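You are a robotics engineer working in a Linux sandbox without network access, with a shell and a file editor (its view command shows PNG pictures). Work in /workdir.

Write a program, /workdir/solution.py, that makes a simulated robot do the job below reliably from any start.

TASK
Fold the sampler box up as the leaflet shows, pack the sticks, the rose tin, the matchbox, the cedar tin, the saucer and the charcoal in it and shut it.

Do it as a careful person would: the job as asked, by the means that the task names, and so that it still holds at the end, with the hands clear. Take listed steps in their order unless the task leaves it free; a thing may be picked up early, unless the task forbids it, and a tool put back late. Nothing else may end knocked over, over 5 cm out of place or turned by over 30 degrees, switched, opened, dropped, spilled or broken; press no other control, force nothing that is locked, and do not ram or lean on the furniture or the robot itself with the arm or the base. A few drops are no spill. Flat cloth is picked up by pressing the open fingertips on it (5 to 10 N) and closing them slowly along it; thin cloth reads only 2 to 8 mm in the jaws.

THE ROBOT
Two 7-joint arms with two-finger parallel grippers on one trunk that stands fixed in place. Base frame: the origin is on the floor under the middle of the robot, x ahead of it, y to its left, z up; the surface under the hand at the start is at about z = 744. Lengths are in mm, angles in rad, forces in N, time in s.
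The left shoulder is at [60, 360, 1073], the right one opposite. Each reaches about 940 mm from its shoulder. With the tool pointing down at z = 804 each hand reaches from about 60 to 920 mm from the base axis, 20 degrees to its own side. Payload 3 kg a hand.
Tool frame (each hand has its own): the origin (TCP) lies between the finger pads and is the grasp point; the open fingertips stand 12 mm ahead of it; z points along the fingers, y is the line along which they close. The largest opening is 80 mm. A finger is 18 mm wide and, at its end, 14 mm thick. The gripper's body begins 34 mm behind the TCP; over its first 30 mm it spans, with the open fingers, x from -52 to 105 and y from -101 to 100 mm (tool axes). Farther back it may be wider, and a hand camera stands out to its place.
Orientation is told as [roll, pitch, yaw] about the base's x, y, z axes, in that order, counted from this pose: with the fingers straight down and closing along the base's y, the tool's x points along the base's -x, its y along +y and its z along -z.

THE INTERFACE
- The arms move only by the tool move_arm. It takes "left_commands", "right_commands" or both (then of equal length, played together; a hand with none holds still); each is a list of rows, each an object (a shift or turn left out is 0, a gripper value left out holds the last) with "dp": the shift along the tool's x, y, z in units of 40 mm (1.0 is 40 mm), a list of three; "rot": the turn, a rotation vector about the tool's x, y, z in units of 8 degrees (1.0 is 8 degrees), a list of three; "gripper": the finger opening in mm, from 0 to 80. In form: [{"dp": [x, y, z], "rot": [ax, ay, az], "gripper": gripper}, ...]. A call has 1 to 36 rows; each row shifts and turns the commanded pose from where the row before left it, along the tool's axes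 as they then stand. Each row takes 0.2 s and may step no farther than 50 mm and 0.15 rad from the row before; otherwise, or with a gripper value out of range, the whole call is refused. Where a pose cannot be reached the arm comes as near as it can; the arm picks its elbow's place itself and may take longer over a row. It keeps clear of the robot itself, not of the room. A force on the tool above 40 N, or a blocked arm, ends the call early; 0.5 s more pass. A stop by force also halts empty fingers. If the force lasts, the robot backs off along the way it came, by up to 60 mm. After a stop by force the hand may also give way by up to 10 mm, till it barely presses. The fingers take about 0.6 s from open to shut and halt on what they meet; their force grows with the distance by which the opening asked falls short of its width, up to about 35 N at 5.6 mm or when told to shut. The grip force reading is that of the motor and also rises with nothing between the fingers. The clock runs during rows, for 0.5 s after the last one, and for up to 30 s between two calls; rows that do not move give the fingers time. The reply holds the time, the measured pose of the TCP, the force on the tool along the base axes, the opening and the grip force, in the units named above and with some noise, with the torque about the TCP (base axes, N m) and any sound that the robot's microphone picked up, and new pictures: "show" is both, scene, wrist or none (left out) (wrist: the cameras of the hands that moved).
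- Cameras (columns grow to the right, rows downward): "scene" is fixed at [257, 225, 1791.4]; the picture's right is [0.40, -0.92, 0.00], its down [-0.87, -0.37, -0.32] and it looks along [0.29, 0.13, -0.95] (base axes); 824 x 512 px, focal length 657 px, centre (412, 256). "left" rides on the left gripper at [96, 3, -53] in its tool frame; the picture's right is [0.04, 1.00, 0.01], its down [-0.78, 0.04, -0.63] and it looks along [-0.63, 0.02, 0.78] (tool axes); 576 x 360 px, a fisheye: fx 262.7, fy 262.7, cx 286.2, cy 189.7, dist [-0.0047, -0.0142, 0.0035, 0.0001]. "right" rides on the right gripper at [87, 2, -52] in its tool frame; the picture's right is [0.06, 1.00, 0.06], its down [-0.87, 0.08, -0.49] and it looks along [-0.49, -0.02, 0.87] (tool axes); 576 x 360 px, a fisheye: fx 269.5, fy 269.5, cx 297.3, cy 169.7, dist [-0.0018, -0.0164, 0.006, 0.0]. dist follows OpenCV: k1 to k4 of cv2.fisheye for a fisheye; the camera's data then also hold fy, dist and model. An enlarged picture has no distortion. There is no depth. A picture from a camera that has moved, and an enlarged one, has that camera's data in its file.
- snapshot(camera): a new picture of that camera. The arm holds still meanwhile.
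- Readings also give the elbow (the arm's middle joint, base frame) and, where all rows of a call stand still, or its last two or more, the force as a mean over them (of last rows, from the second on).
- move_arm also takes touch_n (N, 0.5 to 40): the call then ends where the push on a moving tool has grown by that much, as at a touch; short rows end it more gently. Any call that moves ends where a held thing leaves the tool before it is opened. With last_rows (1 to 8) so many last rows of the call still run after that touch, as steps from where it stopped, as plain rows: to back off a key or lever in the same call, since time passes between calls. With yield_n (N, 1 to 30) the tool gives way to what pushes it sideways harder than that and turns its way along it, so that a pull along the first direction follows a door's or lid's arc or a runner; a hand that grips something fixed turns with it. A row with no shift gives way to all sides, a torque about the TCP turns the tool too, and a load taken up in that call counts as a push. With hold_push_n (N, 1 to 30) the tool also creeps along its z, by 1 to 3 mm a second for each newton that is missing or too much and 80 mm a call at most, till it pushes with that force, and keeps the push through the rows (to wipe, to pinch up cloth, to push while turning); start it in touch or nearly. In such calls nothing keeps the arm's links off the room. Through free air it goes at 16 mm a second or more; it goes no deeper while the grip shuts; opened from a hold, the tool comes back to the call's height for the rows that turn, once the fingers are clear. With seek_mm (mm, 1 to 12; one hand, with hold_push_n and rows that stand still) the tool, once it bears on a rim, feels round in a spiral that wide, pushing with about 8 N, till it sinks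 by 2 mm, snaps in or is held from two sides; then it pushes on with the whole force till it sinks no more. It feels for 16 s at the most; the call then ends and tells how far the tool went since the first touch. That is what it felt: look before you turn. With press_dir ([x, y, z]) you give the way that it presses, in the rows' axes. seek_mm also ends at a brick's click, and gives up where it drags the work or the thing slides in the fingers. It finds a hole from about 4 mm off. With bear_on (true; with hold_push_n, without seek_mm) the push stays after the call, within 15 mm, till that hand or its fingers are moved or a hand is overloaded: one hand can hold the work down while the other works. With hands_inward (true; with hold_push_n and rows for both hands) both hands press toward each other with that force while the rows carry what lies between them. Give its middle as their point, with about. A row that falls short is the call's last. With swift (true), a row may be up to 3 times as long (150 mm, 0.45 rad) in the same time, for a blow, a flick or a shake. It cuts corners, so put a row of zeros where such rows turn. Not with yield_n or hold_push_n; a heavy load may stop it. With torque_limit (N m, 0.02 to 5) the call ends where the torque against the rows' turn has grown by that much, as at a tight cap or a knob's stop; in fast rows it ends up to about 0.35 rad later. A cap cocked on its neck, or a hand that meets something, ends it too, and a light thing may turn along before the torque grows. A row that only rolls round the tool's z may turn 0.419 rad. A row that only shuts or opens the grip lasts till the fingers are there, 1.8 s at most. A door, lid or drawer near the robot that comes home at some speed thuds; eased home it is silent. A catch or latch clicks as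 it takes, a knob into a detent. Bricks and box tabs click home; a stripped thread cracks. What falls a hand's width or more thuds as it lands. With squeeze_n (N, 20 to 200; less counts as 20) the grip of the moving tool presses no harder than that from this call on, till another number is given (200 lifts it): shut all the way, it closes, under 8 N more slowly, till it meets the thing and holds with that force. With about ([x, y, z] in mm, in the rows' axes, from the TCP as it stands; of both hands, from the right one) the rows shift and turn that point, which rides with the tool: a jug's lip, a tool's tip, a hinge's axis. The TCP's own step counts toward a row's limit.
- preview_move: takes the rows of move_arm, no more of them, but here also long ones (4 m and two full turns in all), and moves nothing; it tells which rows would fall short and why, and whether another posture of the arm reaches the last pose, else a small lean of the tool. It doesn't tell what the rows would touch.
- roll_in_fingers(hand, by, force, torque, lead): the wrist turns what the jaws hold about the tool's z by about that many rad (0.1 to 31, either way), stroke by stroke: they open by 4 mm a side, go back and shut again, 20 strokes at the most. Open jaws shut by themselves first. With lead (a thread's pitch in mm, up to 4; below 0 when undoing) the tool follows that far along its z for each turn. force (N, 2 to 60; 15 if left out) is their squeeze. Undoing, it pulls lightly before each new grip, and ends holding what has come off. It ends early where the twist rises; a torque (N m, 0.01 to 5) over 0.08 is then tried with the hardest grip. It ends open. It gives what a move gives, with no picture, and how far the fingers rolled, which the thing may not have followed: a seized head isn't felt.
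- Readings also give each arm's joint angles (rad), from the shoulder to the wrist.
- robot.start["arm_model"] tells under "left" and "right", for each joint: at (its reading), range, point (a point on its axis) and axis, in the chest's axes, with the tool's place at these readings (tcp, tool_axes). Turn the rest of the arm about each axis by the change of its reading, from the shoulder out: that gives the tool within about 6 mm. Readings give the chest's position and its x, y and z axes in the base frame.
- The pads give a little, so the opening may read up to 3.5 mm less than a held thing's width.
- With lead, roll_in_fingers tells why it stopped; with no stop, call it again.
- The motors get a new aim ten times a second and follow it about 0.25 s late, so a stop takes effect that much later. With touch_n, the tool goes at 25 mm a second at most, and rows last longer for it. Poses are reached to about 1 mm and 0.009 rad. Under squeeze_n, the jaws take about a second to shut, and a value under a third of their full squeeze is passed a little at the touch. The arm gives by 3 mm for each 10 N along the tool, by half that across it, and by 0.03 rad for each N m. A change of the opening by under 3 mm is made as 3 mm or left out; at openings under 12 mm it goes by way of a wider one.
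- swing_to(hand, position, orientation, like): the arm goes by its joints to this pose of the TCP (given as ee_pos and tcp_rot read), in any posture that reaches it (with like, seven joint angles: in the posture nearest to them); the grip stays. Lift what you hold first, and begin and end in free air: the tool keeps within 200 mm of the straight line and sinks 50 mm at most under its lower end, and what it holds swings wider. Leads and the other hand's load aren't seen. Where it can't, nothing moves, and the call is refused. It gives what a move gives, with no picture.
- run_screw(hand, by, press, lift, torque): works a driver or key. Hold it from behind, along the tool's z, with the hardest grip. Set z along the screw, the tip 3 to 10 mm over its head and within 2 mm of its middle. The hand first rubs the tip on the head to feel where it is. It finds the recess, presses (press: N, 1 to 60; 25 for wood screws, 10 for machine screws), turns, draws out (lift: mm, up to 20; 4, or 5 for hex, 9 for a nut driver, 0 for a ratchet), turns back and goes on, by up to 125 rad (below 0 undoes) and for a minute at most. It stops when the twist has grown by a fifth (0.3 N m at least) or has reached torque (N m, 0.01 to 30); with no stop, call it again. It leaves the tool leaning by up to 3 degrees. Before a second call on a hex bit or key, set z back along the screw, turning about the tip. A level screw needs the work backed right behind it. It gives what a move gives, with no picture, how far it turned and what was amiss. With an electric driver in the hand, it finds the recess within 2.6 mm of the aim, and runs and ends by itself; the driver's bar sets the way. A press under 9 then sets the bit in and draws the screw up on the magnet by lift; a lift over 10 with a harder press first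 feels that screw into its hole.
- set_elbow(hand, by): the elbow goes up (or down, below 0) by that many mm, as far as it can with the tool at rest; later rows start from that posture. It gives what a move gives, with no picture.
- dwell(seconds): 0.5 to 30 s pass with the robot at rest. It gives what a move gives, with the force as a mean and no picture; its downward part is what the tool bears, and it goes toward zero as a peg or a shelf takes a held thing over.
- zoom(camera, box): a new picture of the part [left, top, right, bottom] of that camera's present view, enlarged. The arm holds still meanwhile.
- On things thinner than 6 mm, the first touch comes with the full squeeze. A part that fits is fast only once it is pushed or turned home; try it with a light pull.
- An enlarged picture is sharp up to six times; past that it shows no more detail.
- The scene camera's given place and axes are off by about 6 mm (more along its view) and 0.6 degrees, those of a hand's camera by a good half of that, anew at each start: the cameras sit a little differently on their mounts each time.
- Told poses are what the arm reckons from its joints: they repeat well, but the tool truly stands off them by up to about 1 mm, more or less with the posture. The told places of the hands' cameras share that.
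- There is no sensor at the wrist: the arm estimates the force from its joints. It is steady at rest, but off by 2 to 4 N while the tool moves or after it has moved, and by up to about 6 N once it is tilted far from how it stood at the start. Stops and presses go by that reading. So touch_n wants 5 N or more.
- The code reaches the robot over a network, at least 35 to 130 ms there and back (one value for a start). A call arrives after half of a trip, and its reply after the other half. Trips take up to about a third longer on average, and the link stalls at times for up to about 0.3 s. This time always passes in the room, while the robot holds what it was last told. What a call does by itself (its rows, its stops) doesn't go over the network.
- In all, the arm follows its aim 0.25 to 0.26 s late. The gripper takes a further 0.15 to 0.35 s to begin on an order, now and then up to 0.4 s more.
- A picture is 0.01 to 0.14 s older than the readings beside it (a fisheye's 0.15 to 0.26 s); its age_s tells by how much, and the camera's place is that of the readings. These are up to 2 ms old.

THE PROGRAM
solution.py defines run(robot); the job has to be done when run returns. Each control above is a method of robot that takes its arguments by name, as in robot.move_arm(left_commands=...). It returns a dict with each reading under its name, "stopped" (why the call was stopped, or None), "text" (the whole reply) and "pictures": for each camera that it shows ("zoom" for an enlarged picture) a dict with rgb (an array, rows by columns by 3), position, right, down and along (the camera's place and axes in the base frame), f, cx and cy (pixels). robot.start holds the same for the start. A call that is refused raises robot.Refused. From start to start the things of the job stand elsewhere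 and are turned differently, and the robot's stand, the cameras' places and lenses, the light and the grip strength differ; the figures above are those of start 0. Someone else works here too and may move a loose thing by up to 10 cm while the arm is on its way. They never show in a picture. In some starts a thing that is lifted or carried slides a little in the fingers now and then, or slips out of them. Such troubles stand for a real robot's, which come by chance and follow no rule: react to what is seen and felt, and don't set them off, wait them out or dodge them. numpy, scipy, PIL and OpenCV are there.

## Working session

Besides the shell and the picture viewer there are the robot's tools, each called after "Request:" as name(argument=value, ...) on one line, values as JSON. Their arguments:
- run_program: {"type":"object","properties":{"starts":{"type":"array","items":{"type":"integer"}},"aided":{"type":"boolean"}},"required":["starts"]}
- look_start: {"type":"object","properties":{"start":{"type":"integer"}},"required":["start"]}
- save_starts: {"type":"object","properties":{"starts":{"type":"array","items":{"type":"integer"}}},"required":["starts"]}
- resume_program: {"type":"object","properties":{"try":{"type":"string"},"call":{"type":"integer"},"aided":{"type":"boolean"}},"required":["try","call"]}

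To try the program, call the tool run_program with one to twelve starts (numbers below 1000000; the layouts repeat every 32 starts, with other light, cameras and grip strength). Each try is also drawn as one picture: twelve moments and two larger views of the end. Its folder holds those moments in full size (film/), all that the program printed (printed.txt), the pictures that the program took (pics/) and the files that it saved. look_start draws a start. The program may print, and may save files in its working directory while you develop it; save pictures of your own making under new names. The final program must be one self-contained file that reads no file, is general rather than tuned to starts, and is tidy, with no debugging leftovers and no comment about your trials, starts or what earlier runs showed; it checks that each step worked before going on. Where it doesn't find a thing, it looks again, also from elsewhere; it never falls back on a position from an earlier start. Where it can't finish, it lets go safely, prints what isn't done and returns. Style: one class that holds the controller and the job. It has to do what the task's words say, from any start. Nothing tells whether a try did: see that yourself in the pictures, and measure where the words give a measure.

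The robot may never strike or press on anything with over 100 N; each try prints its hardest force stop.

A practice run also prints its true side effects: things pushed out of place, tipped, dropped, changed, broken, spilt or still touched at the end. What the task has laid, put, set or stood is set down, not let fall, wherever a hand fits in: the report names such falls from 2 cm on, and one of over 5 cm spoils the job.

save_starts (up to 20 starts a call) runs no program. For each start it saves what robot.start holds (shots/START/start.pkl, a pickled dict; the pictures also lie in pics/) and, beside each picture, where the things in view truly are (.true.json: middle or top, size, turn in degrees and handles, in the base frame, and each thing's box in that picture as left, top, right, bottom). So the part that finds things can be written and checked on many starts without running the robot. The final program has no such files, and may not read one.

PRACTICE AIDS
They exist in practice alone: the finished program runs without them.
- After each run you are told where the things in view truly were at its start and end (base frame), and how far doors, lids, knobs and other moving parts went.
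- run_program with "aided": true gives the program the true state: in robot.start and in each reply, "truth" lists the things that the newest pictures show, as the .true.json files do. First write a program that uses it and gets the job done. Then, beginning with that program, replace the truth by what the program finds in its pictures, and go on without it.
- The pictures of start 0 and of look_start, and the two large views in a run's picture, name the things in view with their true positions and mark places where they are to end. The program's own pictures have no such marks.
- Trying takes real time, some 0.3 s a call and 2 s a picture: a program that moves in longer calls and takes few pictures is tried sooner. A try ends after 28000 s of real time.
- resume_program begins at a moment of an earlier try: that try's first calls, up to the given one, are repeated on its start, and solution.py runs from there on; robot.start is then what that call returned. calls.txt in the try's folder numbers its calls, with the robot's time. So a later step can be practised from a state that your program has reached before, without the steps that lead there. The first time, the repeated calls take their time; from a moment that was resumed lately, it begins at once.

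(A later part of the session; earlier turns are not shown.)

```bash
cd /workdir; cat src/f_fold.py
```

```text
    # ----- Folding ----------------------------------------------------------------------------

    def near_hold(self, angle, pitch=0, rise=0):
        """The right hand on the near side, which stands at `angle`; pitch lifts the lid's end."""
        foot = vec(0, -191, 0)
        point = vec(-86.5 - 40 * cos(angle), -20, 1.5 + 40 * sin(angle))
        return self.pose(foot + rx(pitch) @ (point - foot) + vec(0, 0, rise),
                         rx(pitch) @ ry(angle - 90) @ rz(90), (0, 0, 0))

    def far_hold(self, angle=90, pitch=0, rise=0):
        """The left hand on the far side; a pitch below zero lifts the front end."""
        foot = vec(0, 86.5, 0)
        point = vec(86.5 + 40 * cos(angle), 65, 1.5 + 40 * sin(angle))
        return self.pose(foot + rx(pitch) @ (point - foot) + vec(0, 0, rise),
                         rx(pitch) @ ry(90 - angle) @ rx(-12) @ rz(-90), (0, 0, 0))

    def front_hold(self, pitch=0, rise=0):
        """The right hand on the finished front wall; pitch lifts the lid's end."""
        foot = vec(0, -88, 0)
        return self.pose(foot + rx(pitch) @ (vec(0, -83.2, 26) - foot) + vec(0, 0, rise), rx(pitch) @ rz(180))

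    def best_place(self, tasks):
        """Where the box should lie for the arms to follow tasks(), a list of hands with their poses."""
        now, best = self.box, (0, None)
        depths = sorted((55, 75, 95, 120, 145, 170, 190), key=lambda depth: abs(depth - 95) + 2 * abs(depth - self.from_edge()))
        for skew in (0, -8, -16, -24):
            for depth in depths:
                x, y, _ = self.table_point(depth, self.station)
                self.box = dict(now, x=x, y=y, yaw=self.edge[1] + skew)
                if best[0] < 0.6 and self.on_table(edges_at(self.box)[0])[:, 0].max() < LEAFLET_FOOT - 15:
                    ease = min(self.ease(hand, poses) for hand, poses in tasks())
                    best = max(best, (ease, self.box), key=lambda entry: entry[0])
        self.box = now
        if best[1] is None:
            raise Setback('there is no place for the box that both arms reach')
        return best[1]

    def overhang_place(self):
        """The nearest place, by drawing only, at which the near side stands out over the table's edge."""
        front, rear = self.from_edge((0, -167, 0)), self.from_edge((0, 320, 0))
        share = (167 - 20) / 487
        skew = self.box['yaw'] - self.edge[1]
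        for _ in range(3):
            goal = (116 - 9 * abs(math.tan(math.radians(skew)))) * cos(skew)
            if self.from_edge((0, -20, 0)) < goal + 3:
                return None
            if front < goal:
                ends = front, front + (goal - front) / share
            else:
                ends = (goal - share * min(rear, goal)) / (1 - share), min(rear, goal)
            skew = math.degrees(math.asin((ends[0] - ends[1]) / 487))
        yaw = self.edge[1] + skew
        x, y, _ = self.to_base((0, -167, 0)) + rz(self.edge[1])[:, 0] * (ends[0] - front) + 167 * rz(yaw)[:, 1]
        return dict(x=x, y=y, yaw=yaw)

    def draw_to_edge(self):
        """Draws the blank by its two ends till a finger can get under the near side."""
        def pusher(hand, gap, z, lean):
            if hand == 'left':
                return self.pose((76.5 + gap, 319, z), ry(-lean), (9, 0, TIP), 0)
            return self.pose((84 + gap, -167, z), ry(-lean) @ rz(180), (-9, 0, TIP), 0)

        for _ in range(3):
            goal = self.overhang_place()
            if goal is None:
                return
            lean = {hand: self.lean_to_reach(hand, lambda lean: pusher(hand, 5, 0, lean), least)
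                    for hand, least in zip(HANDS, (3, 26))}
            for hand in HANDS:
                self.travel(hand, pusher(hand, 5, 60, lean[hand]), pusher(hand, 5, 0, lean[hand]), pusher(hand, -70, 0, lean[hand]))
            for gap, z, stride in ((5, 15, 20), (5, 0.4, 3), (0, 0.4, 3)):
                self.move(*[[pusher(hand, gap, z, lean[hand])] for hand in HANDS], stride=stride)
            self.box.update(goal)
            self.move(*[[pusher(hand, 0, 0.4, lean[hand])] for hand in HANDS], stride=5, hold=1)
            self.move(*[[pusher(hand, 4, 8, lean[hand]), pusher(hand, 4, 110, lean[hand])] for hand in HANDS], hold=1)
            self.look(*HANDS)
        raise Setback('the blank does not come to the edge of the table')

    def raise_near_side(self):
        """Lifts the near side from below, creases it and takes it in the right hand."""
        def holder(z):
            return self.pose((45, 68, z), rx(-15) @ rz(-90), grip=70)

        def lifter(x, z, lean=20, y=-20):
            return self.pose((x, y, z), ry(-lean) @ rz(90), (0, 30, TIP), 60)

        def over():
            return [lifter(-86.5 - 40 * cos(a) + 2.5 * sin(a), 1.5 + 38 * sin(a) + 2.5 * cos(a)) for a in (88, 105, 118, 130)]

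        if self.box['near side'] > 55:
            return
        self.draw_to_edge()
        arc = [lifter(-79.2 - 49 * cos(a), -9 + 49 * sin(a) - a / 10) for a in (0, 8, 16, 24, 32, 40, 50, 60, 70)]
        self.travel('left', holder(70), holder(-4))
        self.go('left', holder(12), stride=25)
        self.travel('right', lifter(-142, 60, y=-90), lifter(-142, 10), lifter(-142, -9), arc[-1], over()[-1], self.near_hold(66))
        self.go('right', lifter(-142, 10), stride=25)
        self.move([holder(-5)], [lifter(-142, -9)], stride=1.5, hold=1)
        self.go('right', *arc, stride=8, hold=1)
        self.look(*HANDS, expect={'near side': 65})
        self.require('near side', 45)
        self.go('right', *over(), stride=6, hold=1)
        self.look(*HANDS, expect={'near side': 128})
        self.require('near side', 112)
        self.go('right', self.near_hold(68), stride=10)
        self.close_on('right', 'near side', CARD)
        self.go('left', holder(30), self.pose((60, 200, 130), rx(-15) @ rz(-90)))

    def raise_far_side(self):
        """Tilts the far side off the table, hooks it up, creases it and takes it in the left hand."""
        def hook(x, z, lean):
            return self.pose((x, 50, z), ry(lean) @ rx(-8) @ rz(-90), (0, 40, TIP), 80)

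        def over():
            return [hook(86.5 + 40 * cos(a) - 2.5 * sin(a), 1.5 + 40 * sin(a) + 2.5 * cos(a), 10) for a in (105, 118, 130)]

        def stroke():
            return [hook(143, 70, 16), hook(143, 3, 16), hook(114, 16, -9), over()[-1], self.far_hold()]

        if self.box['far side'] > 55:
            return
        self.pinch('right', 'near side', CARD, self.near_hold(self.box['near side']), self.near_hold(76))
        self.box = self.best_place(lambda: [('left', stroke()), ('right', [self.near_hold(66, 6, 4), self.near_hold(76)])])
        self.go('right', self.near_hold(70, rise=1), self.near_hold(70), stride=8, twist=2, hold=1)
        self.look(*HANDS, expect={'near side': 70})
        self.travel('left', *stroke())
        self.go('right', self.near_hold(66, 6, 4), hold=2)
        x, _, z = self.tilted_point('far side', (135.5, 50, 0), pitch=6, lift=22)
        if z < 12:
            raise Setback('the blank slid in the fingers')
        self.go('left', hook(x + 7, 16, 16), stride=15)
        self.go('left', hook(x + 7, 3, 16), hook(x - 7, 3, 16), stride=4)
        self.move([hook(126, 3, 8), hook(124, 3, 0), hook(120, 10, -5), hook(114, 16, -9)],
                  [self.near_hold(72, 3, 2)] + [self.near_hold(76)] * 3, stride=8)
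        self.move([hook(102, 26, 0), hook(86, 32, 10)], [self.near_hold(73), self.near_hold(70)], stride=8, hold=1)
        self.look(*HANDS, expect={'far side': 84})
        self.require('far side', 55)
        self.go('left', *over(), stride=6, hold=1)
        self.look(*HANDS, expect={'far side': 128})
        self.require('far side', 112)
        self.go('left', self.far_hold(85), stride=15)
        self.close_on('left', 'far side', CARD)
        self.release('right')
        self.go('right', backed(self.aim['right'], 40), self.pose((-60, -130, 110), rz(90)))

    def tilted_point(self, panel, point, **guess):
        """Where a point of the blank is, in the box frame, while the right hand tilts it."""
        slack = dict(x=8, y=8, yaw=4, lift=10, pitch=4, roll=4)
        box = fit_box([self.view(hand) for hand in HANDS], dict(self.box, **guess), slack, self.errors)[0]
        position, axes = panel_frames(box)[panel]
        return self.to_box(position + axes @ point)

    def shift_blank(self, *strokes):
        """Takes the blank by its far side to a place where the right hand can make these strokes."""
        self.pinch('left', 'far side', CARD, self.far_hold(self.box['far side']), self.far_hold())
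        self.box = self.best_place(lambda: [('left', [self.far_hold()])] + [('right', stroke()) for stroke in strokes])
        self.go('left', self.far_hold(), self.far_hold(rise=-2), stride=8, twist=3, hold=1)
        self.look(*HANDS, expect={'near side': 62, 'far side': 90})

    def ear_stroke(self, hand, sign, way=BACK_EAR_WAY, height=20):
        """Poses with which the shut fingers push an ear round; the way is given for the far back ear."""
        end = 1 if hand == 'left' else -1

        def pusher(x, y, z):
            def leaning(lean):
                return self.pose((sign * x, end * y, z), ry(-lean) @ rx(-15 * end) @ rz(-90 * end), grip=0)
            return leaning(self.lean_to_reach(hand, leaning, most=15))

        return [pusher(*way[0], 80), *[pusher(x, y, height) for x, y in way], pusher(*way[-1], 80)]

    def sweep_ear(self, hand, stroke):
        self.travel(hand, *stroke, height=90)
        self.go(hand, raised(stroke[0], -15, 0), hold=2)
        self.go(hand, stroke[1], stride=20)
        self.go(hand, *stroke[2:], stride=12, hold=1)

    def fold_front_ears(self):
        """Turns both front ears in; the near one less, as its side still leans out."""
        def near():
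            return self.ear_stroke('right', -1, LEANING_EAR_WAY, 28)

        def far():
            return self.ear_stroke('right', 1, FRONT_EAR_WAY)

        for name, stroke, least, rest in (('near front ear', near, 42, 62), ('far front ear', far, 70, 82)):
            if self.box[name] < least:
                self.shift_blank(stroke)
                self.sweep_ear('right', stroke())
                self.look(*HANDS, expect={name: rest})
                self.require(name, least)

    def roll_front_wall(self):
        """Raises the front wall and rolls the inner wall over both ears, leaving the jaws astride it."""
        def lifter(y, z):
            return self.pose((20, y, z), rx(15) @ rz(90), (-9, 0, TIP), 10)

        def roller(x, y, z, lean):
            return self.pose((x, y, z), ry(-lean) @ rz(90), (-9, -40, TIP), 80)

        def turner(yaw, lean):
            return self.pose((0, -62, 35), rz(yaw - 90) @ ry(lean) @ rz(90), (0, -47, TIP))

        def fork(z, opening):
            return self.pose((0, -66, z), rz(180), (0, -opening / 2, TIP), opening)

        def turning():
            return [turner(yaw, 15) for yaw in range(90, 166, 15)] + [turner(180, 0)]

        def stroke():
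            return [lifter(-200, 70), lifter(-200, 6), lifter(-60, 72), roller(-46, -58, 65, 24), roller(-7, -54, 35, 0),
                    *turning(), fork(20, 24)]

        self.shift_blank(stroke)
        self.travel('right', *stroke(), height=90)
        self.move([self.far_hold(83, pitch=-4.5)], [lifter(-200, 70)])
        self.go('right', lifter(-200, 15), stride=15)
        self.go('right', lifter(-200, 6), lifter(-185, 6), stride=4)
        self.move([self.far_hold(83, rise=-2)], [lifter(-180, 12)], stride=4)
        self.go('right', *[lifter(*point) for point in ((-176, 25), (-168, 40), (-157, 50), (-135, 64), (-110, 76), (-90, 84))],
                stride=10)
        self.go('left', self.far_hold(rise=-2), hold=1)
        self.look(*HANDS, expect={'front wall': 77, 'wall top': 29, 'inner wall': 7, 'near front ear': 84, 'far front ear': 89})
        self.require('front wall', 55)
        self.go('right', lifter(-75, 82), lifter(-60, 72), stride=10)
        self.jaws['right'] = 80
        self.go('right', roller(-46, -58, 70, 0), roller(-46, -58, 68, 12), roller(-46, -58, 65, 24), stride=10)
        self.go('right', roller(-10, -58, 65, 22), stride=8)
        self.go('right', roller(-7, -50, 54, 12), roller(-7, -52, 44, 4), roller(-7, -54, 35, 0), stride=4, hold=1)
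        self.go('right', *turning(), hold=1)
        self.look(*HANDS, expect={'front wall': 90, 'wall top': 97, 'inner wall': 31, 'near side': 90, 'near front ear': 90})
        self.require('front wall', 78)
        self.release('left')
        self.go('right', *[fork(35, opening) for opening in range(75, 23, -5)], fork(20, 24), stride=3)
        self.go('left', self.far_hold(rise=60), self.pose((20, 170, 120), rx(-12) @ rz(-90)))

    def lock_front_wall(self):
        """Squeezes the doubled wall together and presses it down, so that its tabs click into their slots.

        The tabs scrape over the floor, which takes several squeezes.
        """
        def astride(z, y=-83, grip=None):
            return self.pose((0, y, z), rz(180), grip=grip)

        def squeeze():
            for _ in range(8):
                if self.grip('right', 0, hold=0) < 10.5:
                    return
                self.grip('right', self.opening('right') + 8, hold=0)
            raise Setback('the inner wall does not go down')

        for force, stride in ((33, 0.8), (38, 1.2), (38, 2.5)):
            self.go('right', astride(18, -81), stride=3)
            squeeze()
            self.look(*HANDS, expect={'wall top': 71, 'inner wall': 108})
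            self.grip('right', 15, hold=0)
            self.go('right', astride(12), stride=3)
            squeeze()
            self.touch('right', astride(-14), force - 2, stride)
            self.grip('right', 13, hold=0)
            if self.clicks < 2:
                self.touch('right', astride(-18), force, stride)
            self.go('right', astride(14), astride(14, grip=30 if self.clicks >= 2 else 15), stride=3, hold=2)
            if self.clicks >= 2:
                break
        else:
            raise Setback('the tabs do not take')
        self.loose = [name for name in HINGES if name not in LOCKED]
        self.go('right', astride(80), hold=1)
        self.look(*HANDS, expect=dict.fromkeys(LOCKED, 90))
        self.station += self.toward_middle(90)

    def fold_back_ears(self):
        for name, sign in (('near back ear', -1), ('far back ear', 1)):
            if self.box[name] < 83:
                self.shift_tray(lambda: [('left', self.ear_stroke('left', sign))])
                self.sweep_ear('left', self.ear_stroke('left', sign))
                self.look('left', expect={name: 90})
                self.require(name, 83)

    def shift_tray(self, tasks):
        """Slides the tray to a place that suits the tasks, and holds it down there."""
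        now, hold = self.box, self.front_hold()
        self.box = goal = self.best_place(lambda: tasks() + [('right', [self.front_hold(), self.front_hold(10)])])
        there = self.front_hold(), self.front_hold(10)
        self.box = now
        self.pinch('right', 'front wall', 3 * CARD, hold, *there)
        self.go('right', hold, stride=3)
        self.box = goal
        self.go('right', self.front_hold(), stride=10, twist=2)
        self.go('right', self.front_hold(rise=-5), stride=3, hold=1)
        self.look(*HANDS)

    def raise_back_wall(self):
        """Stands the back wall and the lid up to crease them, then lays the lid back on the table."""
        def lifter(y, z, lean=35):
            return self.pose((0, y, z), rx(-lean) @ rz(-90), (-9, 0, -6), 0)

        def on_arc(angle):
            return lifter(86.5 + 250 * cos(angle), 1.5 + 250 * sin(angle))

        def stroke():
            return [lifter(365, 120), lifter(365, 62), on_arc(45), on_arc(92), lifter(74, 246, 48), lifter(101, 70, 44), lifter(330, 120),
                    self.pose((0, 330, 0), rz(-90)), self.pose((0, 147, 0), rz(-90))]

        self.shift_tray(lambda: [('left', stroke())])
        self.travel('left', *stroke())
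        self.go('right', self.front_hold(10))
        self.go('left', lifter(365, 62), lifter(328, 62), stride=10)
        self.move([on_arc(16)], [self.front_hold(rise=-2)], twist=3.5)
        self.go('left', *[on_arc(angle) for angle in (25, 35, 45, 55, 65, 75, 85, 92)], stride=25)
        self.go('left', lifter(74, 246, 48), lifter(88, 170, 48), lifter(101, 70, 44), stride=15, hold=1)
        self.look(*HANDS, expect={'back wall': 88, 'lid': 14})
        self.require('back wall', 70)
        self.go('left', lifter(200, 90, 44), lifter(320, 130), self.pose((0, 300, 250), rz(-90)), stride=25)
        self.go('left', self.within_reach('left', self.pose((-30, 200, 270), rz(-20), grip=80)), hold=2)
        self.look(*HANDS, expect={'back wall': 36, 'lid': 12})

    def lay_lid_flat(self):
        def presser(share, along=195):
            wall, lid = share * self.box['back wall'], share * (self.box['back wall'] + self.box['lid'])
            point = (0, 86.5 + 49 * cos(wall) + along * cos(lid), 3 + 49 * sin(wall) + along * sin(lid))
            return self.pose(point, rz(-90), (9, 0, TIP), 60)

        arc = [presser(share) for share in np.linspace(1.15, 0.04, 10)]
        self.travel('left', *arc, presser(0, 10), height=250)
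        self.go('left', *arc, stride=15)
        self.go('left', presser(0), stride=3, hold=1)
        self.go('left', *arc[:2:-1], hold=1)
        self.look(*HANDS, expect={'back wall': 15, 'lid': -3})
        self.go('left', self.pose((0, 160, 120), rx(-10) @ rz(-90)), self.pose((0, 145, 25), rx(-10) @ rz(-90)), stride=25)
        self.go('left', self.pose((0, 147, 0), rx(-10) @ rz(-90)), stride=3, hold=2)
        self.go('left', self.pose((0, 240, 130), rz(-90)), hold=1)
        self.look('left', expect={'back wall': 4, 'lid': 3})

    def stand_up(self, name, right_over):
        """Hooks a wing or the flap up with one finger while the other holds the lid down.

        Creased right over, it springs back to upright; else it is left leaning outward.
        """
        _, hinge, outward, _ = PANELS[name]
        hinge, outward = vec(hinge[0], hinge[1] or 228, 0), vec(*outward, 0)
        yaw = 0 if name == 'flap' else -90
        sign = round(outward @ rz(yaw)[:, 1])

        def fork(out, z, lean, opening=80, finger=-1):
            return self.pose(hinge + out * outward + vec(0, 0, z), turn(np.cross((0, 0, 1), outward), lean) @ rz(yaw),
                             (0, finger * sign * opening / 2, TIP), opening)

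        def stroke():
            return [fork(-40, 110, 0), fork(-24, 70, 18), fork(-52, 35, 18), fork(-55, 3, -25, 36), fork(-25, 0, 3, 36, 1),
                    fork(8, 35, 0, 36, 1), fork(-10, 120, 0, 36, 1)]

        self.shift_tray(lambda: [('left', stroke())])
        self.travel('left', *stroke(), height=120)
        position, axes = panel_frames(self.box)['lid']
        height = self.to_box(position + axes @ (hinge + 40 * outward))[2]
        self.move([fork(-24, 100, 14)], [self.front_hold(float(np.clip(8 - height / 6, 0, 8)))], hold=1)
        self.go('left', fork(-24, 70, 18), fork(-24, 35, 18), stride=20)
        self.go('left', fork(-52, 35, 18), stride=6)
        self.go('right', self.front_hold(rise=-8), stride=3)
        self.go('left', fork(-52, 20, 9), fork(-53, 4, 0), fork(-54, -1, -8), stride=4, hold=1)
        closing = ((68, -15), (57, -22), (46, -25), (36, -25)) if right_over else ((68, -13), (56, -19), (48, -23))
        for opening, lean in closing:
            self.go('left', fork(-55 if right_over else -53, -3 - 14 * sin(lean), lean, opening), stride=2, twist=2)
        if right_over:
            self.go('left', fork(-56, 3, -15, 36), fork(-59, 3, -5, 36), stride=3, twist=4)
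            self.go('left', fork(-25, -1, 3, 36, 1), stride=1, twist=1.2, hold=2)
            self.go('left', fork(-20, 20, 0, 36, 1), fork(8, 35, 0, 36, 1), fork(8, 70, 0, 36, 1), stroke()[-1], stride=20, hold=1)
        else:
            self.go('left', fork(-53, 4, -8), fork(-53, 120, 0), stride=20, hold=1)
        self.look('left', expect={name: 90 if right_over else 56, 'back wall': 2, 'lid': 3})
        self.require(name, 84 if right_over else 40)

    def set_for_packing(self):
        self.shift_tray(self.shutting_strokes)
        self.go('right', self.front_hold(), stride=3)
        self.release('right')
        self.go('right', self.front_hold(rise=90), hold=1)
        self.look(*HANDS)
        self.things.clear()
```

```bash
cd /workdir; cat src/d_things.py src/g_pack.py
```

```text
# ---------------------------------------------------------------------------------------------
# The things to pack
# ---------------------------------------------------------------------------------------------

# name: (length, width and height; length and width of the frame or rim on top; tint against the card's white)
THINGS = {
    'sticks': ((115, 26, 20), (107.4, 21.2), (0.15, 0.75)),
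    'rose tin': ((48, 48, 22), (44.6, 44.6), (0.32, -0.08)),
    'matchbox': ((53, 36, 16), (48.8, 29.5), (0.44, 0.47)),
    'cedar tin': ((48, 48, 22), (44.6, 44.6), (-0.25, 0.23)),
    'saucer': ((48, 48, 16), (41.3, 41.3), (0.0, 0.0)),
    'charcoal': ((52, 34, 20), (47.9, 27.9), (-0.23, -0.37)),
}
# name: (X and Y in the box; yaw; how far beside that place it is lowered, clear of its neighbours).
# The places leave room for the fingers, and for the wings and the flap that come down later.
PLACES = {
    'sticks': ((-2, 63), 0, (0, -5)),
    'rose tin': ((-53, 9), 21, (1, -4)),
    'matchbox': ((45, 18), 140, (-4, -5)),
    'cedar tin': ((-4, 1), 5, (3, -9)),
    'saucer': ((-29, -44), 73, (1, -4)),
    'charcoal': ((33, -42), 90, (2, -4)),
}


def is_round(thing):
    return thing['size'][0] == thing['size'][1]


def outline_of(thing, margin=0):
    """The thing's corners around its own middle, counterclockwise, in the base frame's axes."""
    half = vec(*thing['size'][:2]) / 2 + margin
    corners = [(cos(a), sin(a)) for a in range(0, 360, 10)] if is_round(thing) else [(1, 1), (-1, 1), (-1, -1), (1, -1)]
    return corners * half @ rz(thing['yaw'])[:2, :2].T


def rim_of(thing):
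    """Points all along the thing's outline, around its foot."""
    corners = np.pad(outline_of(thing), ((0, 0), (0, 1)))
    shares = np.arange(0, 1, 1 if is_round(thing) else 0.05)
    return np.concatenate([corners + share * (np.roll(corners, 1, 0) - corners) for share in shares])


def thing_solid(thing, margin=0):
    return placed(prism(outline_of(thing, margin), 0, thing['size'][2] + margin), thing['foot'], np.eye(3))


def gap_to(thing, points):
    """How far points of the base frame are from the thing, seen from above."""
    local = (points[..., :2] - thing['foot'][:2]) @ rz(thing['yaw'])[:2, :2]
    if is_round(thing):
        return np.linalg.norm(local, axis=-1) - thing['size'][0] / 2
    return np.linalg.norm(np.maximum(abs(local) - vec(*thing['size'][:2]) / 2, 0), axis=-1)


def likeness(camera, solids):
    """For each thing, how much each pixel has its colour rather than another's or the table's.

    NaN where one of the solids is in the way.
    """
    white, wood = camera['palette']
    tints = np.float32([tint for _, _, tint in THINGS.values()] + [wood - white, (0.7, -0.15)])
    distance = ((tint_of(log_colour(camera['rgb'], 1.0))[:, :, None] - np.float32(white) - tints) ** 2).sum(-1)
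    weights = (distance + 0.004) ** -2.0
    pixels, sight = pixel_grid(camera, 4)
    columns, rows = pixels[cast(camera['position'], sight, solids)[0] < 0].T
    free = np.zeros(camera['rgb'].shape[:2], np.uint8)
    free[rows, columns] = 1
    weights[cv2.dilate(free, np.ones((4, 4))) == 0] = np.nan
    return dict(zip(THINGS, (weights / weights.sum(-1, keepdims=True)).transpose(2, 0, 1).copy()))


def find_thing(cameras, name, middle, span, allowed):
    """Best match (score, thing) for a thing that stands within span of middle, where allowed(points) holds."""
    size, cell = THINGS[name][0], 2.0
    half = int(size[0] / 2 / cell) + 12
    steps = np.arange(-span - half * cell, span + half * cell + 1, cell)
    grid = middle + np.stack([*np.meshgrid(steps, steps), np.full((len(steps),) * 2, size[2] / 2)], -1)
    seen = np.array([sample(camera['likeness'][name], project(camera, grid)) for camera in cameras])
    like = np.float32((np.nansum(seen, 0) + 0.003) / (np.isfinite(seen).sum(0) + 0.01))
    feet = grid[half:-half, half:-half] - vec(0, 0, size[2] / 2)
    allowed = allowed(feet)
    best = (0.0, None)
    for yaw in range(0, 1 if size[0] == size[1] else 180, 5):
        thing = dict(name=name, size=size, yaw=yaw)
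        shapes = np.zeros((3, 2 * half + 1, 2 * half + 1), np.float32)
        for shape, margin in zip(shapes, (0, 7, 17)):
            cv2.fillPoly(shape, [np.int32(16 * (outline_of(thing, margin) / cell + half))], 1.0, shift=4)
        ring = shapes[2] - shapes[1]
        scores = cv2.matchTemplate(like, shapes[0] / shapes[0].sum() - 1.5 * ring / ring.sum(), cv2.TM_CCORR) * allowed
        if scores.max() > best[0]:
            best = scores.max(), dict(thing, foot=feet.reshape(-1, 3)[scores.argmax()])
    return best


def lines_of(thing, eye):
    """Points around the thing's foot, with their directions, along the edges and lines that show from `eye`."""
    points, directions = [], []
    for size, outermost in ((thing['size'], True), (THINGS[thing['name']][1], False)):
        corners = np.pad(outline_of(dict(thing, size=size)), ((0, 0), (0, 1)))
        for a, b in zip(corners, np.roll(corners, -1, 0)):
            count = max(1, int(np.linalg.norm(b - a) / 3))
            facing = outermost and np.cross(b - a, (0, 0, 1)) @ (eye - thing['foot'] - a) > 0
            for z in (thing['size'][2], 0)[:1 + facing]:
                points += [a + (b - a) * (k + 0.5) / count + vec(0, 0, z) for k in range(count)]
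                directions += [(b - a) / np.linalg.norm(b - a)] * count
    return np.array(points), np.array(directions)


def fit_thing(camera, thing):
    """Shifts and turns the thing till its edges lie on those in the picture.

    Returns how clear these edges are, from 0 to 1, and the thing.
    """
    points, directions = lines_of(thing, camera['position'])
    shown = cast(camera['position'], thing['foot'] + points - camera['position'], camera['blockers'])[0] < 0
    points, directions = points[shown], directions[shown]
    if len(points) < 10:
        return 0.0, thing
    tangents = project(camera, thing['foot'] + points + directions) - project(camera, thing['foot'] + points)
    normals = tangents[:, ::-1] * (1, -1) / np.linalg.norm(tangents, axis=1, keepdims=True)
    scale = camera['f'] / np.linalg.norm(thing['foot'] - camera['position'])
    colour = log_colour(camera['rgb'])
    best = np.zeros(3)
    for step, shifts, turns in ((1.0, range(-6, 7), range(-8, 9, 2)), (0.3, range(-4, 5), range(-6, 7, 2))):
        trials = best + step * lattice(shifts, shifts, (0,) if is_round(thing) else turns)
        turned = points @ rotation(np.outer(np.radians(-trials[:, 2]), (0, 0, 1)))
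        pixels = project(camera, (thing['foot'] + trials * (1, 1, 0))[:, None] + turned)
        probe = normals * max(1.2, 0.7 * step * scale)
        across = np.array([sample(colour, pixels + side * probe) for side in (-1, 0, 1)])
        contrast = np.linalg.norm(np.nan_to_num(np.diff(across, axis=0)), axis=-1).sum(0)
        scores = (contrast / (contrast + 0.25)).mean(1)
        best = trials[scores.argmax()]
    return scores.max(), dict(thing, foot=thing['foot'] + best * (1, 1, 0), yaw=thing['yaw'] + best[2])


def grain(rgb):
    """The direction of the edges at each pixel, as a vector of twice their angle, which light and shade leave alone."""
    colour = log_colour(rgb, 1.4)
    across, down = cv2.Sobel(colour, -1, 1, 0), cv2.Sobel(colour, -1, 0, 1)
    strength = (across ** 2 + down ** 2).sum(-1, keepdims=True) + 0.05
    return np.stack([(across ** 2 - down ** 2).sum(-1), (2 * across * down).sum(-1)], -1) / strength


def slide_of(camera, thing, jaw_axis, rgb):
    """How far a held thing has slid, level along the pads and upward, between its camera's picture and a later one."""
    half = vec(*thing['size'][:2]) / 2 + 1
    top = lattice(np.arange(-half[0], half[0] + 0.1), np.arange(-half[1], half[1] + 0.1), (thing['size'][2] - 12,))
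    middle = thing['foot'] + vec(0, 0, 12)
    top = top @ rz(thing['yaw']).T
    top = top[gap_to(thing, middle + top) < 1.5]
    then, now = np.nan_to_num(sample(grain(camera['rgb']), project(camera, middle + top[None]))), grain(rgb)
    ways = np.array([np.cross(jaw_axis, (0, 0, 1)), (0, 0, 1)])
    best = np.zeros(3)
    for trials, every in ((lattice(range(-12, 13), range(-14, 3), range(-12, 13, 3)), 7),
                          (lattice(*[np.arange(-1.2, 1.3, 0.4)] * 2, (-1.5, 0, 1.5)), 1)):
        trials = best + trials
        points = (middle + trials[:, :2] @ ways)[:, None] + top[::every] @ rotation(np.outer(np.radians(trials[:, 2]), jaw_axis))
        match = (np.nan_to_num(sample(now, project(camera, points))) * then[:, ::every]).sum((1, 2)) / (then[:, ::every] ** 2).sum()
        best = trials[(match - abs(trials) @ (0.004, 0.004, 0.003)).argmax()]
    return best, match.max()


def find_leaflet(cameras, edge):
    """How far along the table's edge, to the left, the leaflet's right end is."""
    along, height = np.meshgrid(np.arange(-520, 100, 2.0), np.arange(10, 70, 4.0))
    points = edge[0] + np.stack([LEAFLET_FOOT + LEAFLET_SLOPE * height, along, height], -1) @ rz(edge[1]).T
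    seen = np.concatenate([sample(camera['materials'], project(camera, points))[..., :2].sum(-1) for camera in cameras])
    paper = (np.nansum(seen, 0) + 0.5) / (np.isfinite(seen).sum(0) + 1)
    return along[0, np.cumsum(paper - 0.5).argmin()]



    # ----- Packing ----------------------------------------------------------------------------

    def may_stand(self, points):
        depth, along, _ = np.moveaxis(self.on_table(points), -1, 0)
        return ((depth > 0) & (depth < TABLE_DEPTH - 10) & (along > self.leaflet - TABLE_END) & (along < self.station + 350)
                & ((depth < LEAFLET_FOOT - 10) | (along < self.leaflet - 10)))

    def thing_camera(self, hand):
        camera, = self.cameras([self.view(hand)])
        return dict(camera, likeness=likeness(camera, camera['blockers'] + box_solids(self.box)))

    def spot_things(self, names):
        """Looks over the table, from one place after another, till it has seen these things."""
        middle = (self.leaflet - TABLE_END + self.station - 150) / 2
        self.park('left')
        for name in names:
            self.things.pop(name, None)
        for depth, along, yaw in ((260, 0, 0), (130, 30, 90), (300, 0, 150), (130, 200, 90)):
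            point = self.table_point(depth, middle + along, 290)
            self.travel('right', self.within_reach('right', (point, rz(self.edge[1] + yaw) @ DOWN, None)))
            self.grip('right', 80, hold=1)
            camera = self.thing_camera('right')
            for name in set(names) - set(self.things):
                score, thing = find_thing([camera], name, self.table_point(260, middle + 100), 400, self.may_stand)
                if score > 0.45:
                    self.things[name] = fit_thing(camera, thing)[1]
            if set(names) <= set(self.things):
                return
        raise Setback('not seen: ' + ', '.join(name for name in names if name not in self.things))

    def obstacles(self, but):
        return self.walls() + box_solids(self.box) + [thing_solid(thing) for name, thing in self.things.items() if name != but]

    def grasp(self, thing, twist, lean):
        """The pose that holds the thing; `twist` is the hand's yaw against the thing's."""
        return (thing['foot'] + vec(0, 0, 4.5 + TIP * cos(lean) + 7 * abs(sin(lean))),
                rz(thing['yaw'] + twist) @ ry(lean) @ DOWN, None)

    def room_for(self, pose, opening, obstacles):
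        """The hand's least gap to anything, where a gap at its body counts for half."""
        body = pose[0] + BODY_POINTS @ pose[1].T
        return min(least_gap(finger_points(pose, opening), obstacles), least_gap(body, obstacles) / 2,
                   (body[:, 2].min() - self.box['z']) / 2 - 2)

    def grasps(self, thing, upright):
        """Ways to take the thing, the best first: hand, twist, lean and opening.

        Unless the hand is to be upright and square to the thing, it may lean or take it askew.
        """
        obstacles, found = self.obstacles(thing['name']), []
        for hand in HANDS:
            toward = thing['foot'] - self.arms[hand]['point'][0]
            natural = math.degrees(math.atan2(toward[1], toward[0])) - 70 * self.arms[hand]['side']
            for twist in range(0, 360, 180 if upright and not is_round(thing) else 15):
                along, across, _ = rim_of(dict(thing, yaw=-twist)).T
                width = 2 * across[abs(along) < 10].max()
                merit = ((thing['size'][1] - width) / 2 - 12 * (twist % 90 > 0 and not is_round(thing))
                         - abs(wrap(thing['yaw'] + twist - natural)) / 40 - 14 * (hand == 'left'))
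                leans = [0] if upright else sorted(range(-44, 45, 4), key=abs) * int(width < 72)
                leans = [lean for lean in leans if 12 < spare_reach(self.arms[hand], self.grasp(thing, twist, lean)) < 460]
                for lean in leans[:4] + leans[4::3]:
                    for opening in (min(width + 24, 80), width + 8):
                        room = self.room_for(self.grasp(thing, twist, lean), opening, obstacles)
                        if room > 0:
                            found.append((merit + 2 * min(room, 6) + (opening - width) / 4 - abs(lean) / 2, hand, twist, lean, opening))
        return [way[1:] for way in sorted(found, reverse=True)]

    def free_places(self, thing, limit):
        """Places on the table for the thing, clear of the others and to the right of `limit`, the best first."""
        points = lattice(range(50, 290, 15), np.arange(limit - 15, self.leaflet - TABLE_END + 60, -15), (0,))
        feet = self.edge[0] + points @ rz(self.edge[1]).T
        found = []
        for yaw in (thing['yaw'], thing['yaw'] + wrap(self.edge[1] - thing['yaw'], 180)):
            rim = feet[:, None] + rim_of(dict(thing, yaw=yaw))
            depth, along, _ = np.moveaxis(self.on_table(rim), -1, 0)
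            gap = np.min([np.full(len(feet), 40)] + [gap_to(other, rim).min(1) for name, other in self.things.items()
                                                     if name != thing['name']], 0)
            score = 8 * gap - np.linalg.norm(feet - thing['foot'], axis=1) / 2 + points[:, 1] - abs(points[:, 0] - 150)
            found += [(score[k], dict(thing, foot=feet[k], yaw=yaw))
                      for k in np.flatnonzero((along.max(1) < limit) & (depth.min(1) > 25) & (gap > 12))]
        return [place for _, place in sorted(found, key=lambda entry: -entry[0])]

    def carry_path(self, start, goal, thing, place):
        """Low over the other things, and higher only where a wall of the box is to be crossed."""
        ends = [raised(pose, self.box['z'] + 34 - where['foot'][2]) for pose, where in ((start, thing), (goal, place))]
        corners = [ends[0], *map(self.in_open, ends), ends[1]]
        path = [ends[0]]
        for a, b in zip(corners, corners[1:]):
            count = steps_between(a, b, 24, 7.5) * (not np.allclose(a[0], b[0]) or not np.allclose(a[1], b[1]))
            path += [between(a, b, (k + 1) / count) for k in range(count)]

        def walled(pose):
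            x, y, _ = self.to_box(pose[0])
            return self.box['near side'] > 20 and max(abs(x), -y) < 135 + thing['size'][0] / 2

        return [raised(pose, 30 * walled(pose)) for pose in path]

    def reach_for(self, thing, places, upright):
        """Brings a hand above the thing, such that it can take it to one of the places."""
        def suits(place, hand, goal):
            """Whether the hand gets there and, on the table, can later take the thing up again upright."""
            arm, again = self.arms[hand], [self.grasp(place, twist, 0) for twist in (0, 180)]
            if np.linalg.norm((backed(goal, WRIST_BACK)[0] - arm['point'][0])[:2]) < 300 or spare_reach(arm, goal) < 10:
                return False
            return upright or (spare_reach(arm, again[0]) > 25 and self.room_for(goal, opening, obstacles) > 0
                               and any(self.room_for(pose, thing['size'][1] + 8, obstacles) > 4 for pose in again))

        obstacles, tries = self.obstacles(thing['name']), dict.fromkeys(HANDS, 40)
        for hand, twist, lean, opening in self.grasps(thing, upright):
            start = self.grasp(thing, twist, lean)
            turned = [dict(place, yaw=place['yaw'] - twist * (upright and is_round(thing))) for place in places if tries[hand] > 0]
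            options = islice((place for place in turned if suits(place, hand, self.grasp(place, twist, lean))), 2)
            for place in sorted(options, key=lambda place: abs(wrap(place['yaw'] - thing['yaw']))):
                goal = self.grasp(place, twist, lean)
                path = [backed(start, 90), start, *self.carry_path(start, goal, thing, place), goal]
                tries[hand] -= 1
                if self.ease(hand, path) > 0.15:
                    self.park(OTHER[hand])
                    if self.postures(hand, self.route(path, 110)):
                        self.travel(hand, *path, height=110)
                        self.go(hand, backed(start, 90, opening), hold=1)
                        return hand, twist, lean, place
                    tries[hand] -= 10
        return None

    def carry(self, name, places_for, upright):
        """Takes a thing to the best of places_for(thing) and sets it down; False if no hand can."""
        for _ in range(4):
            seen = self.things[name]
            plan = self.reach_for(seen, places_for(seen), upright)
            if not plan:
                return False
            hand, twist, lean, place = plan
            thing = self.look_at(hand, seen)
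            if np.linalg.norm(thing['foot'] - seen['foot']) < 8 and abs(thing['yaw'] - seen['yaw']) < 8:
                break
        else:
            raise Setback(f'the {name} is not where it was seen')
        del self.things[name]
        start = self.grasp(thing, twist, lean)
        self.go(hand, raised(start, 24), stride=25)
        if self.touch(hand, start):
            raise Setback(f'a finger met something beside the {name}')
        self.close_on(hand, name, thing['size'][1], self.jaws[hand] - 2, squeeze=20)
        taken = *self.cameras([self.view(hand)]), thing, start[1][:, 1]
        aside = place.pop('aside', 0)
        position, axes, _ = self.grasp(place, twist, lean)
        path = self.carry_path(start, (position + aside, axes), thing, place)
        self.go(hand, path[0], stride=15, hold=1)
        sag = -self.slide_in_hand(hand, taken)[2]
        self.go(hand, *[raised(pose, max(sag, 0)) for pose in path], stride=26, hold=1)
        self.set_down(hand, (position - self.slide_in_hand(hand, taken), axes, None), aside)
        self.things[name] = place
        return True

    def set_down(self, hand, goal, aside):
        """Lowers what the hand holds beside its place, brings it over just clear of the ground and lets it down."""
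        beside = goal[0] + aside, goal[1]
        self.go(hand, raised(beside, 28), stride=15)
        if self.touch(hand, raised(beside, 3), 7) and self.measured(hand)[0][2] > goal[0][2] + 8:
            raise Setback(f'the {self.holds[hand][0]} does not come down in its place')
        self.go(hand, raised(beside, 3), raised(goal, 3), stride=3)
        self.touch(hand, raised(goal, -8), 6, 1.2)
        self.release(hand, 4)
        self.go(hand, raised(self.aim[hand], 25), stride=10)
        self.go(hand, raised(self.aim[hand], 70), hold=1)

    def look_at(self, hand, seen):
        """Measures a thing anew, from the hand above it."""
        name, camera = seen['name'], self.thing_camera(hand)
        score, thing = find_thing([camera], name, seen['foot'], 130, self.may_stand)
        if score < 0.3:
            del self.things[name]
            raise Setback(f'the {name} is gone from its place')
        thing = fit_thing(camera, thing)[1]
        thing['yaw'] = seen['yaw'] + (0 if is_round(thing) else wrap(thing['yaw'] - seen['yaw'], 180))
        self.things[name] = thing
        return thing

    def slide_in_hand(self, hand, taken):
        """How far the held thing has slid since it was taken."""
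        camera, thing, jaw_axis = taken
        if self.opening(hand) < thing['size'][1] - 8:
            raise Setback(f'the {thing["name"]} slipped out of the fingers')
        (along, up, _), _ = slide_of(camera, thing, jaw_axis, self.view(hand)['rgb'])
        return along * np.cross(self.aim[hand][1][:, 1], (0, 0, 1)) + vec(0, 0, up)

    def clear_space(self):
        """Sets aside the things that lie where the blank or a finger has to go."""
        limit = min(self.station - 228, *[self.on_table(self.to_base(corner))[1] - 15
                                          for x, y in ((82, -193), (135, -140)) for corner in ((x, y, 0), (-x, y, 0))])
        self.spot_things(list(THINGS))
        for name in THINGS:
            thing = self.things[name]
            depth, along = ((thing['foot'][:2] + outline_of(thing) - self.edge[0][:2]) @ rz(self.edge[1])[:2, :2]).T
            if (along > limit)[depth < 270].any() and not self.carry(name, lambda thing: self.free_places(thing, limit - 8), False):
                raise Setback(f'the {name} is in the way and no hand can move it')
        self.review()

    def pack(self, name):
        def in_box(thing):
            point, yaw, aside = PLACES[name]
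            return [dict(thing, foot=self.to_base((*point, CARD)), yaw=self.box['yaw'] + yaw + half,
                         aside=rz(self.box['yaw'])[:, :2] @ aside) for half in (0, 180)]

        if name not in self.things:
            self.spot_things([name for name in THINGS if name not in self.packed])
        if not self.carry(name, in_box, True):
            nearer = self.carry(name, lambda thing: self.free_places(thing, self.station - 170), False)
            if not nearer or not self.carry(name, in_box, True):
                raise Setback(f'no hand can bring the {name} into the box')
        self.packed.append(name)
        self.look(min(HANDS, key=lambda hand: np.linalg.norm(self.to_box(self.aim[hand][0]))))

    # ----- Shutting ---------------------------------------------------------------------------

    def under_flap(self, wall, lid, lean, opening, along=176, thick=14):
        """The left hand with its front finger behind the flap."""
        return self.pose(on_lid(wall, lid, along, -15), rx(-lean), (0, -opening / 2 - thick, TIP), opening)

    def behind_lid(self, wall, lid, along, lean, opening=80):
        """The left hand with its rear finger on the lid's outside."""
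        return self.pose(on_lid(wall, lid, along, 1.5), rx(-lean), (0, opening / 2, TIP), opening)

    def astride_lid(self, lid, back, along=70):
        """The left hand with one finger on the lid and the other behind the back wall, at Y = back."""
        point = on_lid(90, lid, along, 0)
        return self.pose(point, rx(-math.degrees(math.acos((back - point[1]) / 80))), (0, -40, TIP))

    def on_front_wall(self, z, y=-84):
        """The right hand over the front wall, leaning away from the left one."""
        return self.pose((-25, y, z), rx(49) @ rz(90), (9, 0, TIP), 60)

    def before_flap(self, y, z):
        return self.pose((0, y, z), rx(49) @ rz(90), (-9, 0, TIP), 60)

    def on_flap(self, lid, flap, out):
        _, y, z = on_lid(90, lid, 163.8, 0)
        return self.before_flap(y + 19 * cos(lid + flap) + out * sin(lid + flap), z + 19 * sin(lid + flap) - out * cos(lid + flap))

    def lid_rising(self):
        return [self.under_flap(wall, lid, lean, opening, thick=thick) for wall, lid, lean, opening, thick in (
            (8, 14, 30, 14, 14), (20, 30, 35, 14, 14), (36, 50, 35, 25, 14), (52, 70, 35, 40, 14), (68, 90, 38, 50, 11),
            (82, 110, 40, 60, 5))]

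    def lid_coming_over(self):
        return [self.behind_lid(*stage) for stage in ((89, 125, 122, 42, 64), (90, 140, 122, 42), (90, 140, 60, 41), (90, 140, 5, 40))]

    def shutting_strokes(self):
        return [('left', [self.under_flap(2, 5, 25, 14, 205), *self.lid_rising(), *self.lid_coming_over(), self.astride_lid(185, 92),
                          self.behind_lid(90, 90, 60, 20)]),
                ('right', [self.on_front_wall(90), self.on_front_wall(47), self.before_flap(-130, 90), self.before_flap(-120, 115),
                           self.on_flap(159, 107, 0), self.before_flap(-130, 90)])]

    def shut_lid(self):
        """Brings the lid over with the left hand; the right one holds the box, then tucks the flap in."""
        astride, holder, tucker = self.astride_lid, self.on_front_wall, self.on_flap
        strokes = dict(self.shutting_strokes())
        self.park('left')
        self.travel('right', *strokes['right'], beside=self.behind_lid(90, 140, 122, 42))
        self.go('right', holder(90), hold=1)
        self.travel('left', *strokes['left'])
        self.grip('left', 14, hold=1)
        self.look(*HANDS)
        wall, lid = self.box['back wall'], self.box['back wall'] + self.box['lid']
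        self.go('right', holder(90), holder(56), stride=15)
        self.go('right', holder(47), stride=2, hold=1)
        self.go('left', self.under_flap(wall, lid, 25, 14, 205), stride=20)
        self.go('left', self.under_flap(wall, lid, 25, 14), stride=8)
        self.go('left', *self.lid_rising(), stride=30)
        self.go('left', *self.lid_coming_over(), stride=15)
        self.go('left', astride(141, 93, 72), stride=8, hold=1)
        self.look(*HANDS, expect={'back wall': 88, 'lid': 55})
        self.require('lid', 35)
        self.go('right', holder(54, -86), stride=2)
        self.go('right', holder(60, -105), self.before_flap(-130, 90))
        self.go('left', astride(150, 90, 72), astride(159, 87, 71), stride=8)
        self.go('right', self.before_flap(-120, 115), tucker(159, 56, 20), hold=1)
        self.look(*HANDS, expect={'back wall': 88, 'lid': 72, 'flap': 56})
        self.go('right', tucker(159, 56, 2), tucker(159, 80, 0), tucker(159, 107, -3), stride=5, hold=1)
        self.move([astride(lid, 87) for lid in (163, 167, 173)],
                  [tucker(163, 107, -3), tucker(167, 107, -3), tucker(167, 95, -3)], stride=2)
        self.go('right', self.before_flap(-110, 70), self.before_flap(-130, 90))
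        self.go('left', astride(176, 90), astride(185, 92), stride=2, hold=1)
        self.go('left', astride(172, 96), stride=3)
        self.go('left', self.behind_lid(90, 90, 60, 20), stride=10, hold=1)
        self.look(*HANDS, expect={'back wall': 88, 'lid': 94, 'flap': 85})
        if self.box['back wall'] + self.box['lid'] < 177:
            raise Setback('the lid does not stay shut')
        for hand in HANDS:
            self.park(hand)
```

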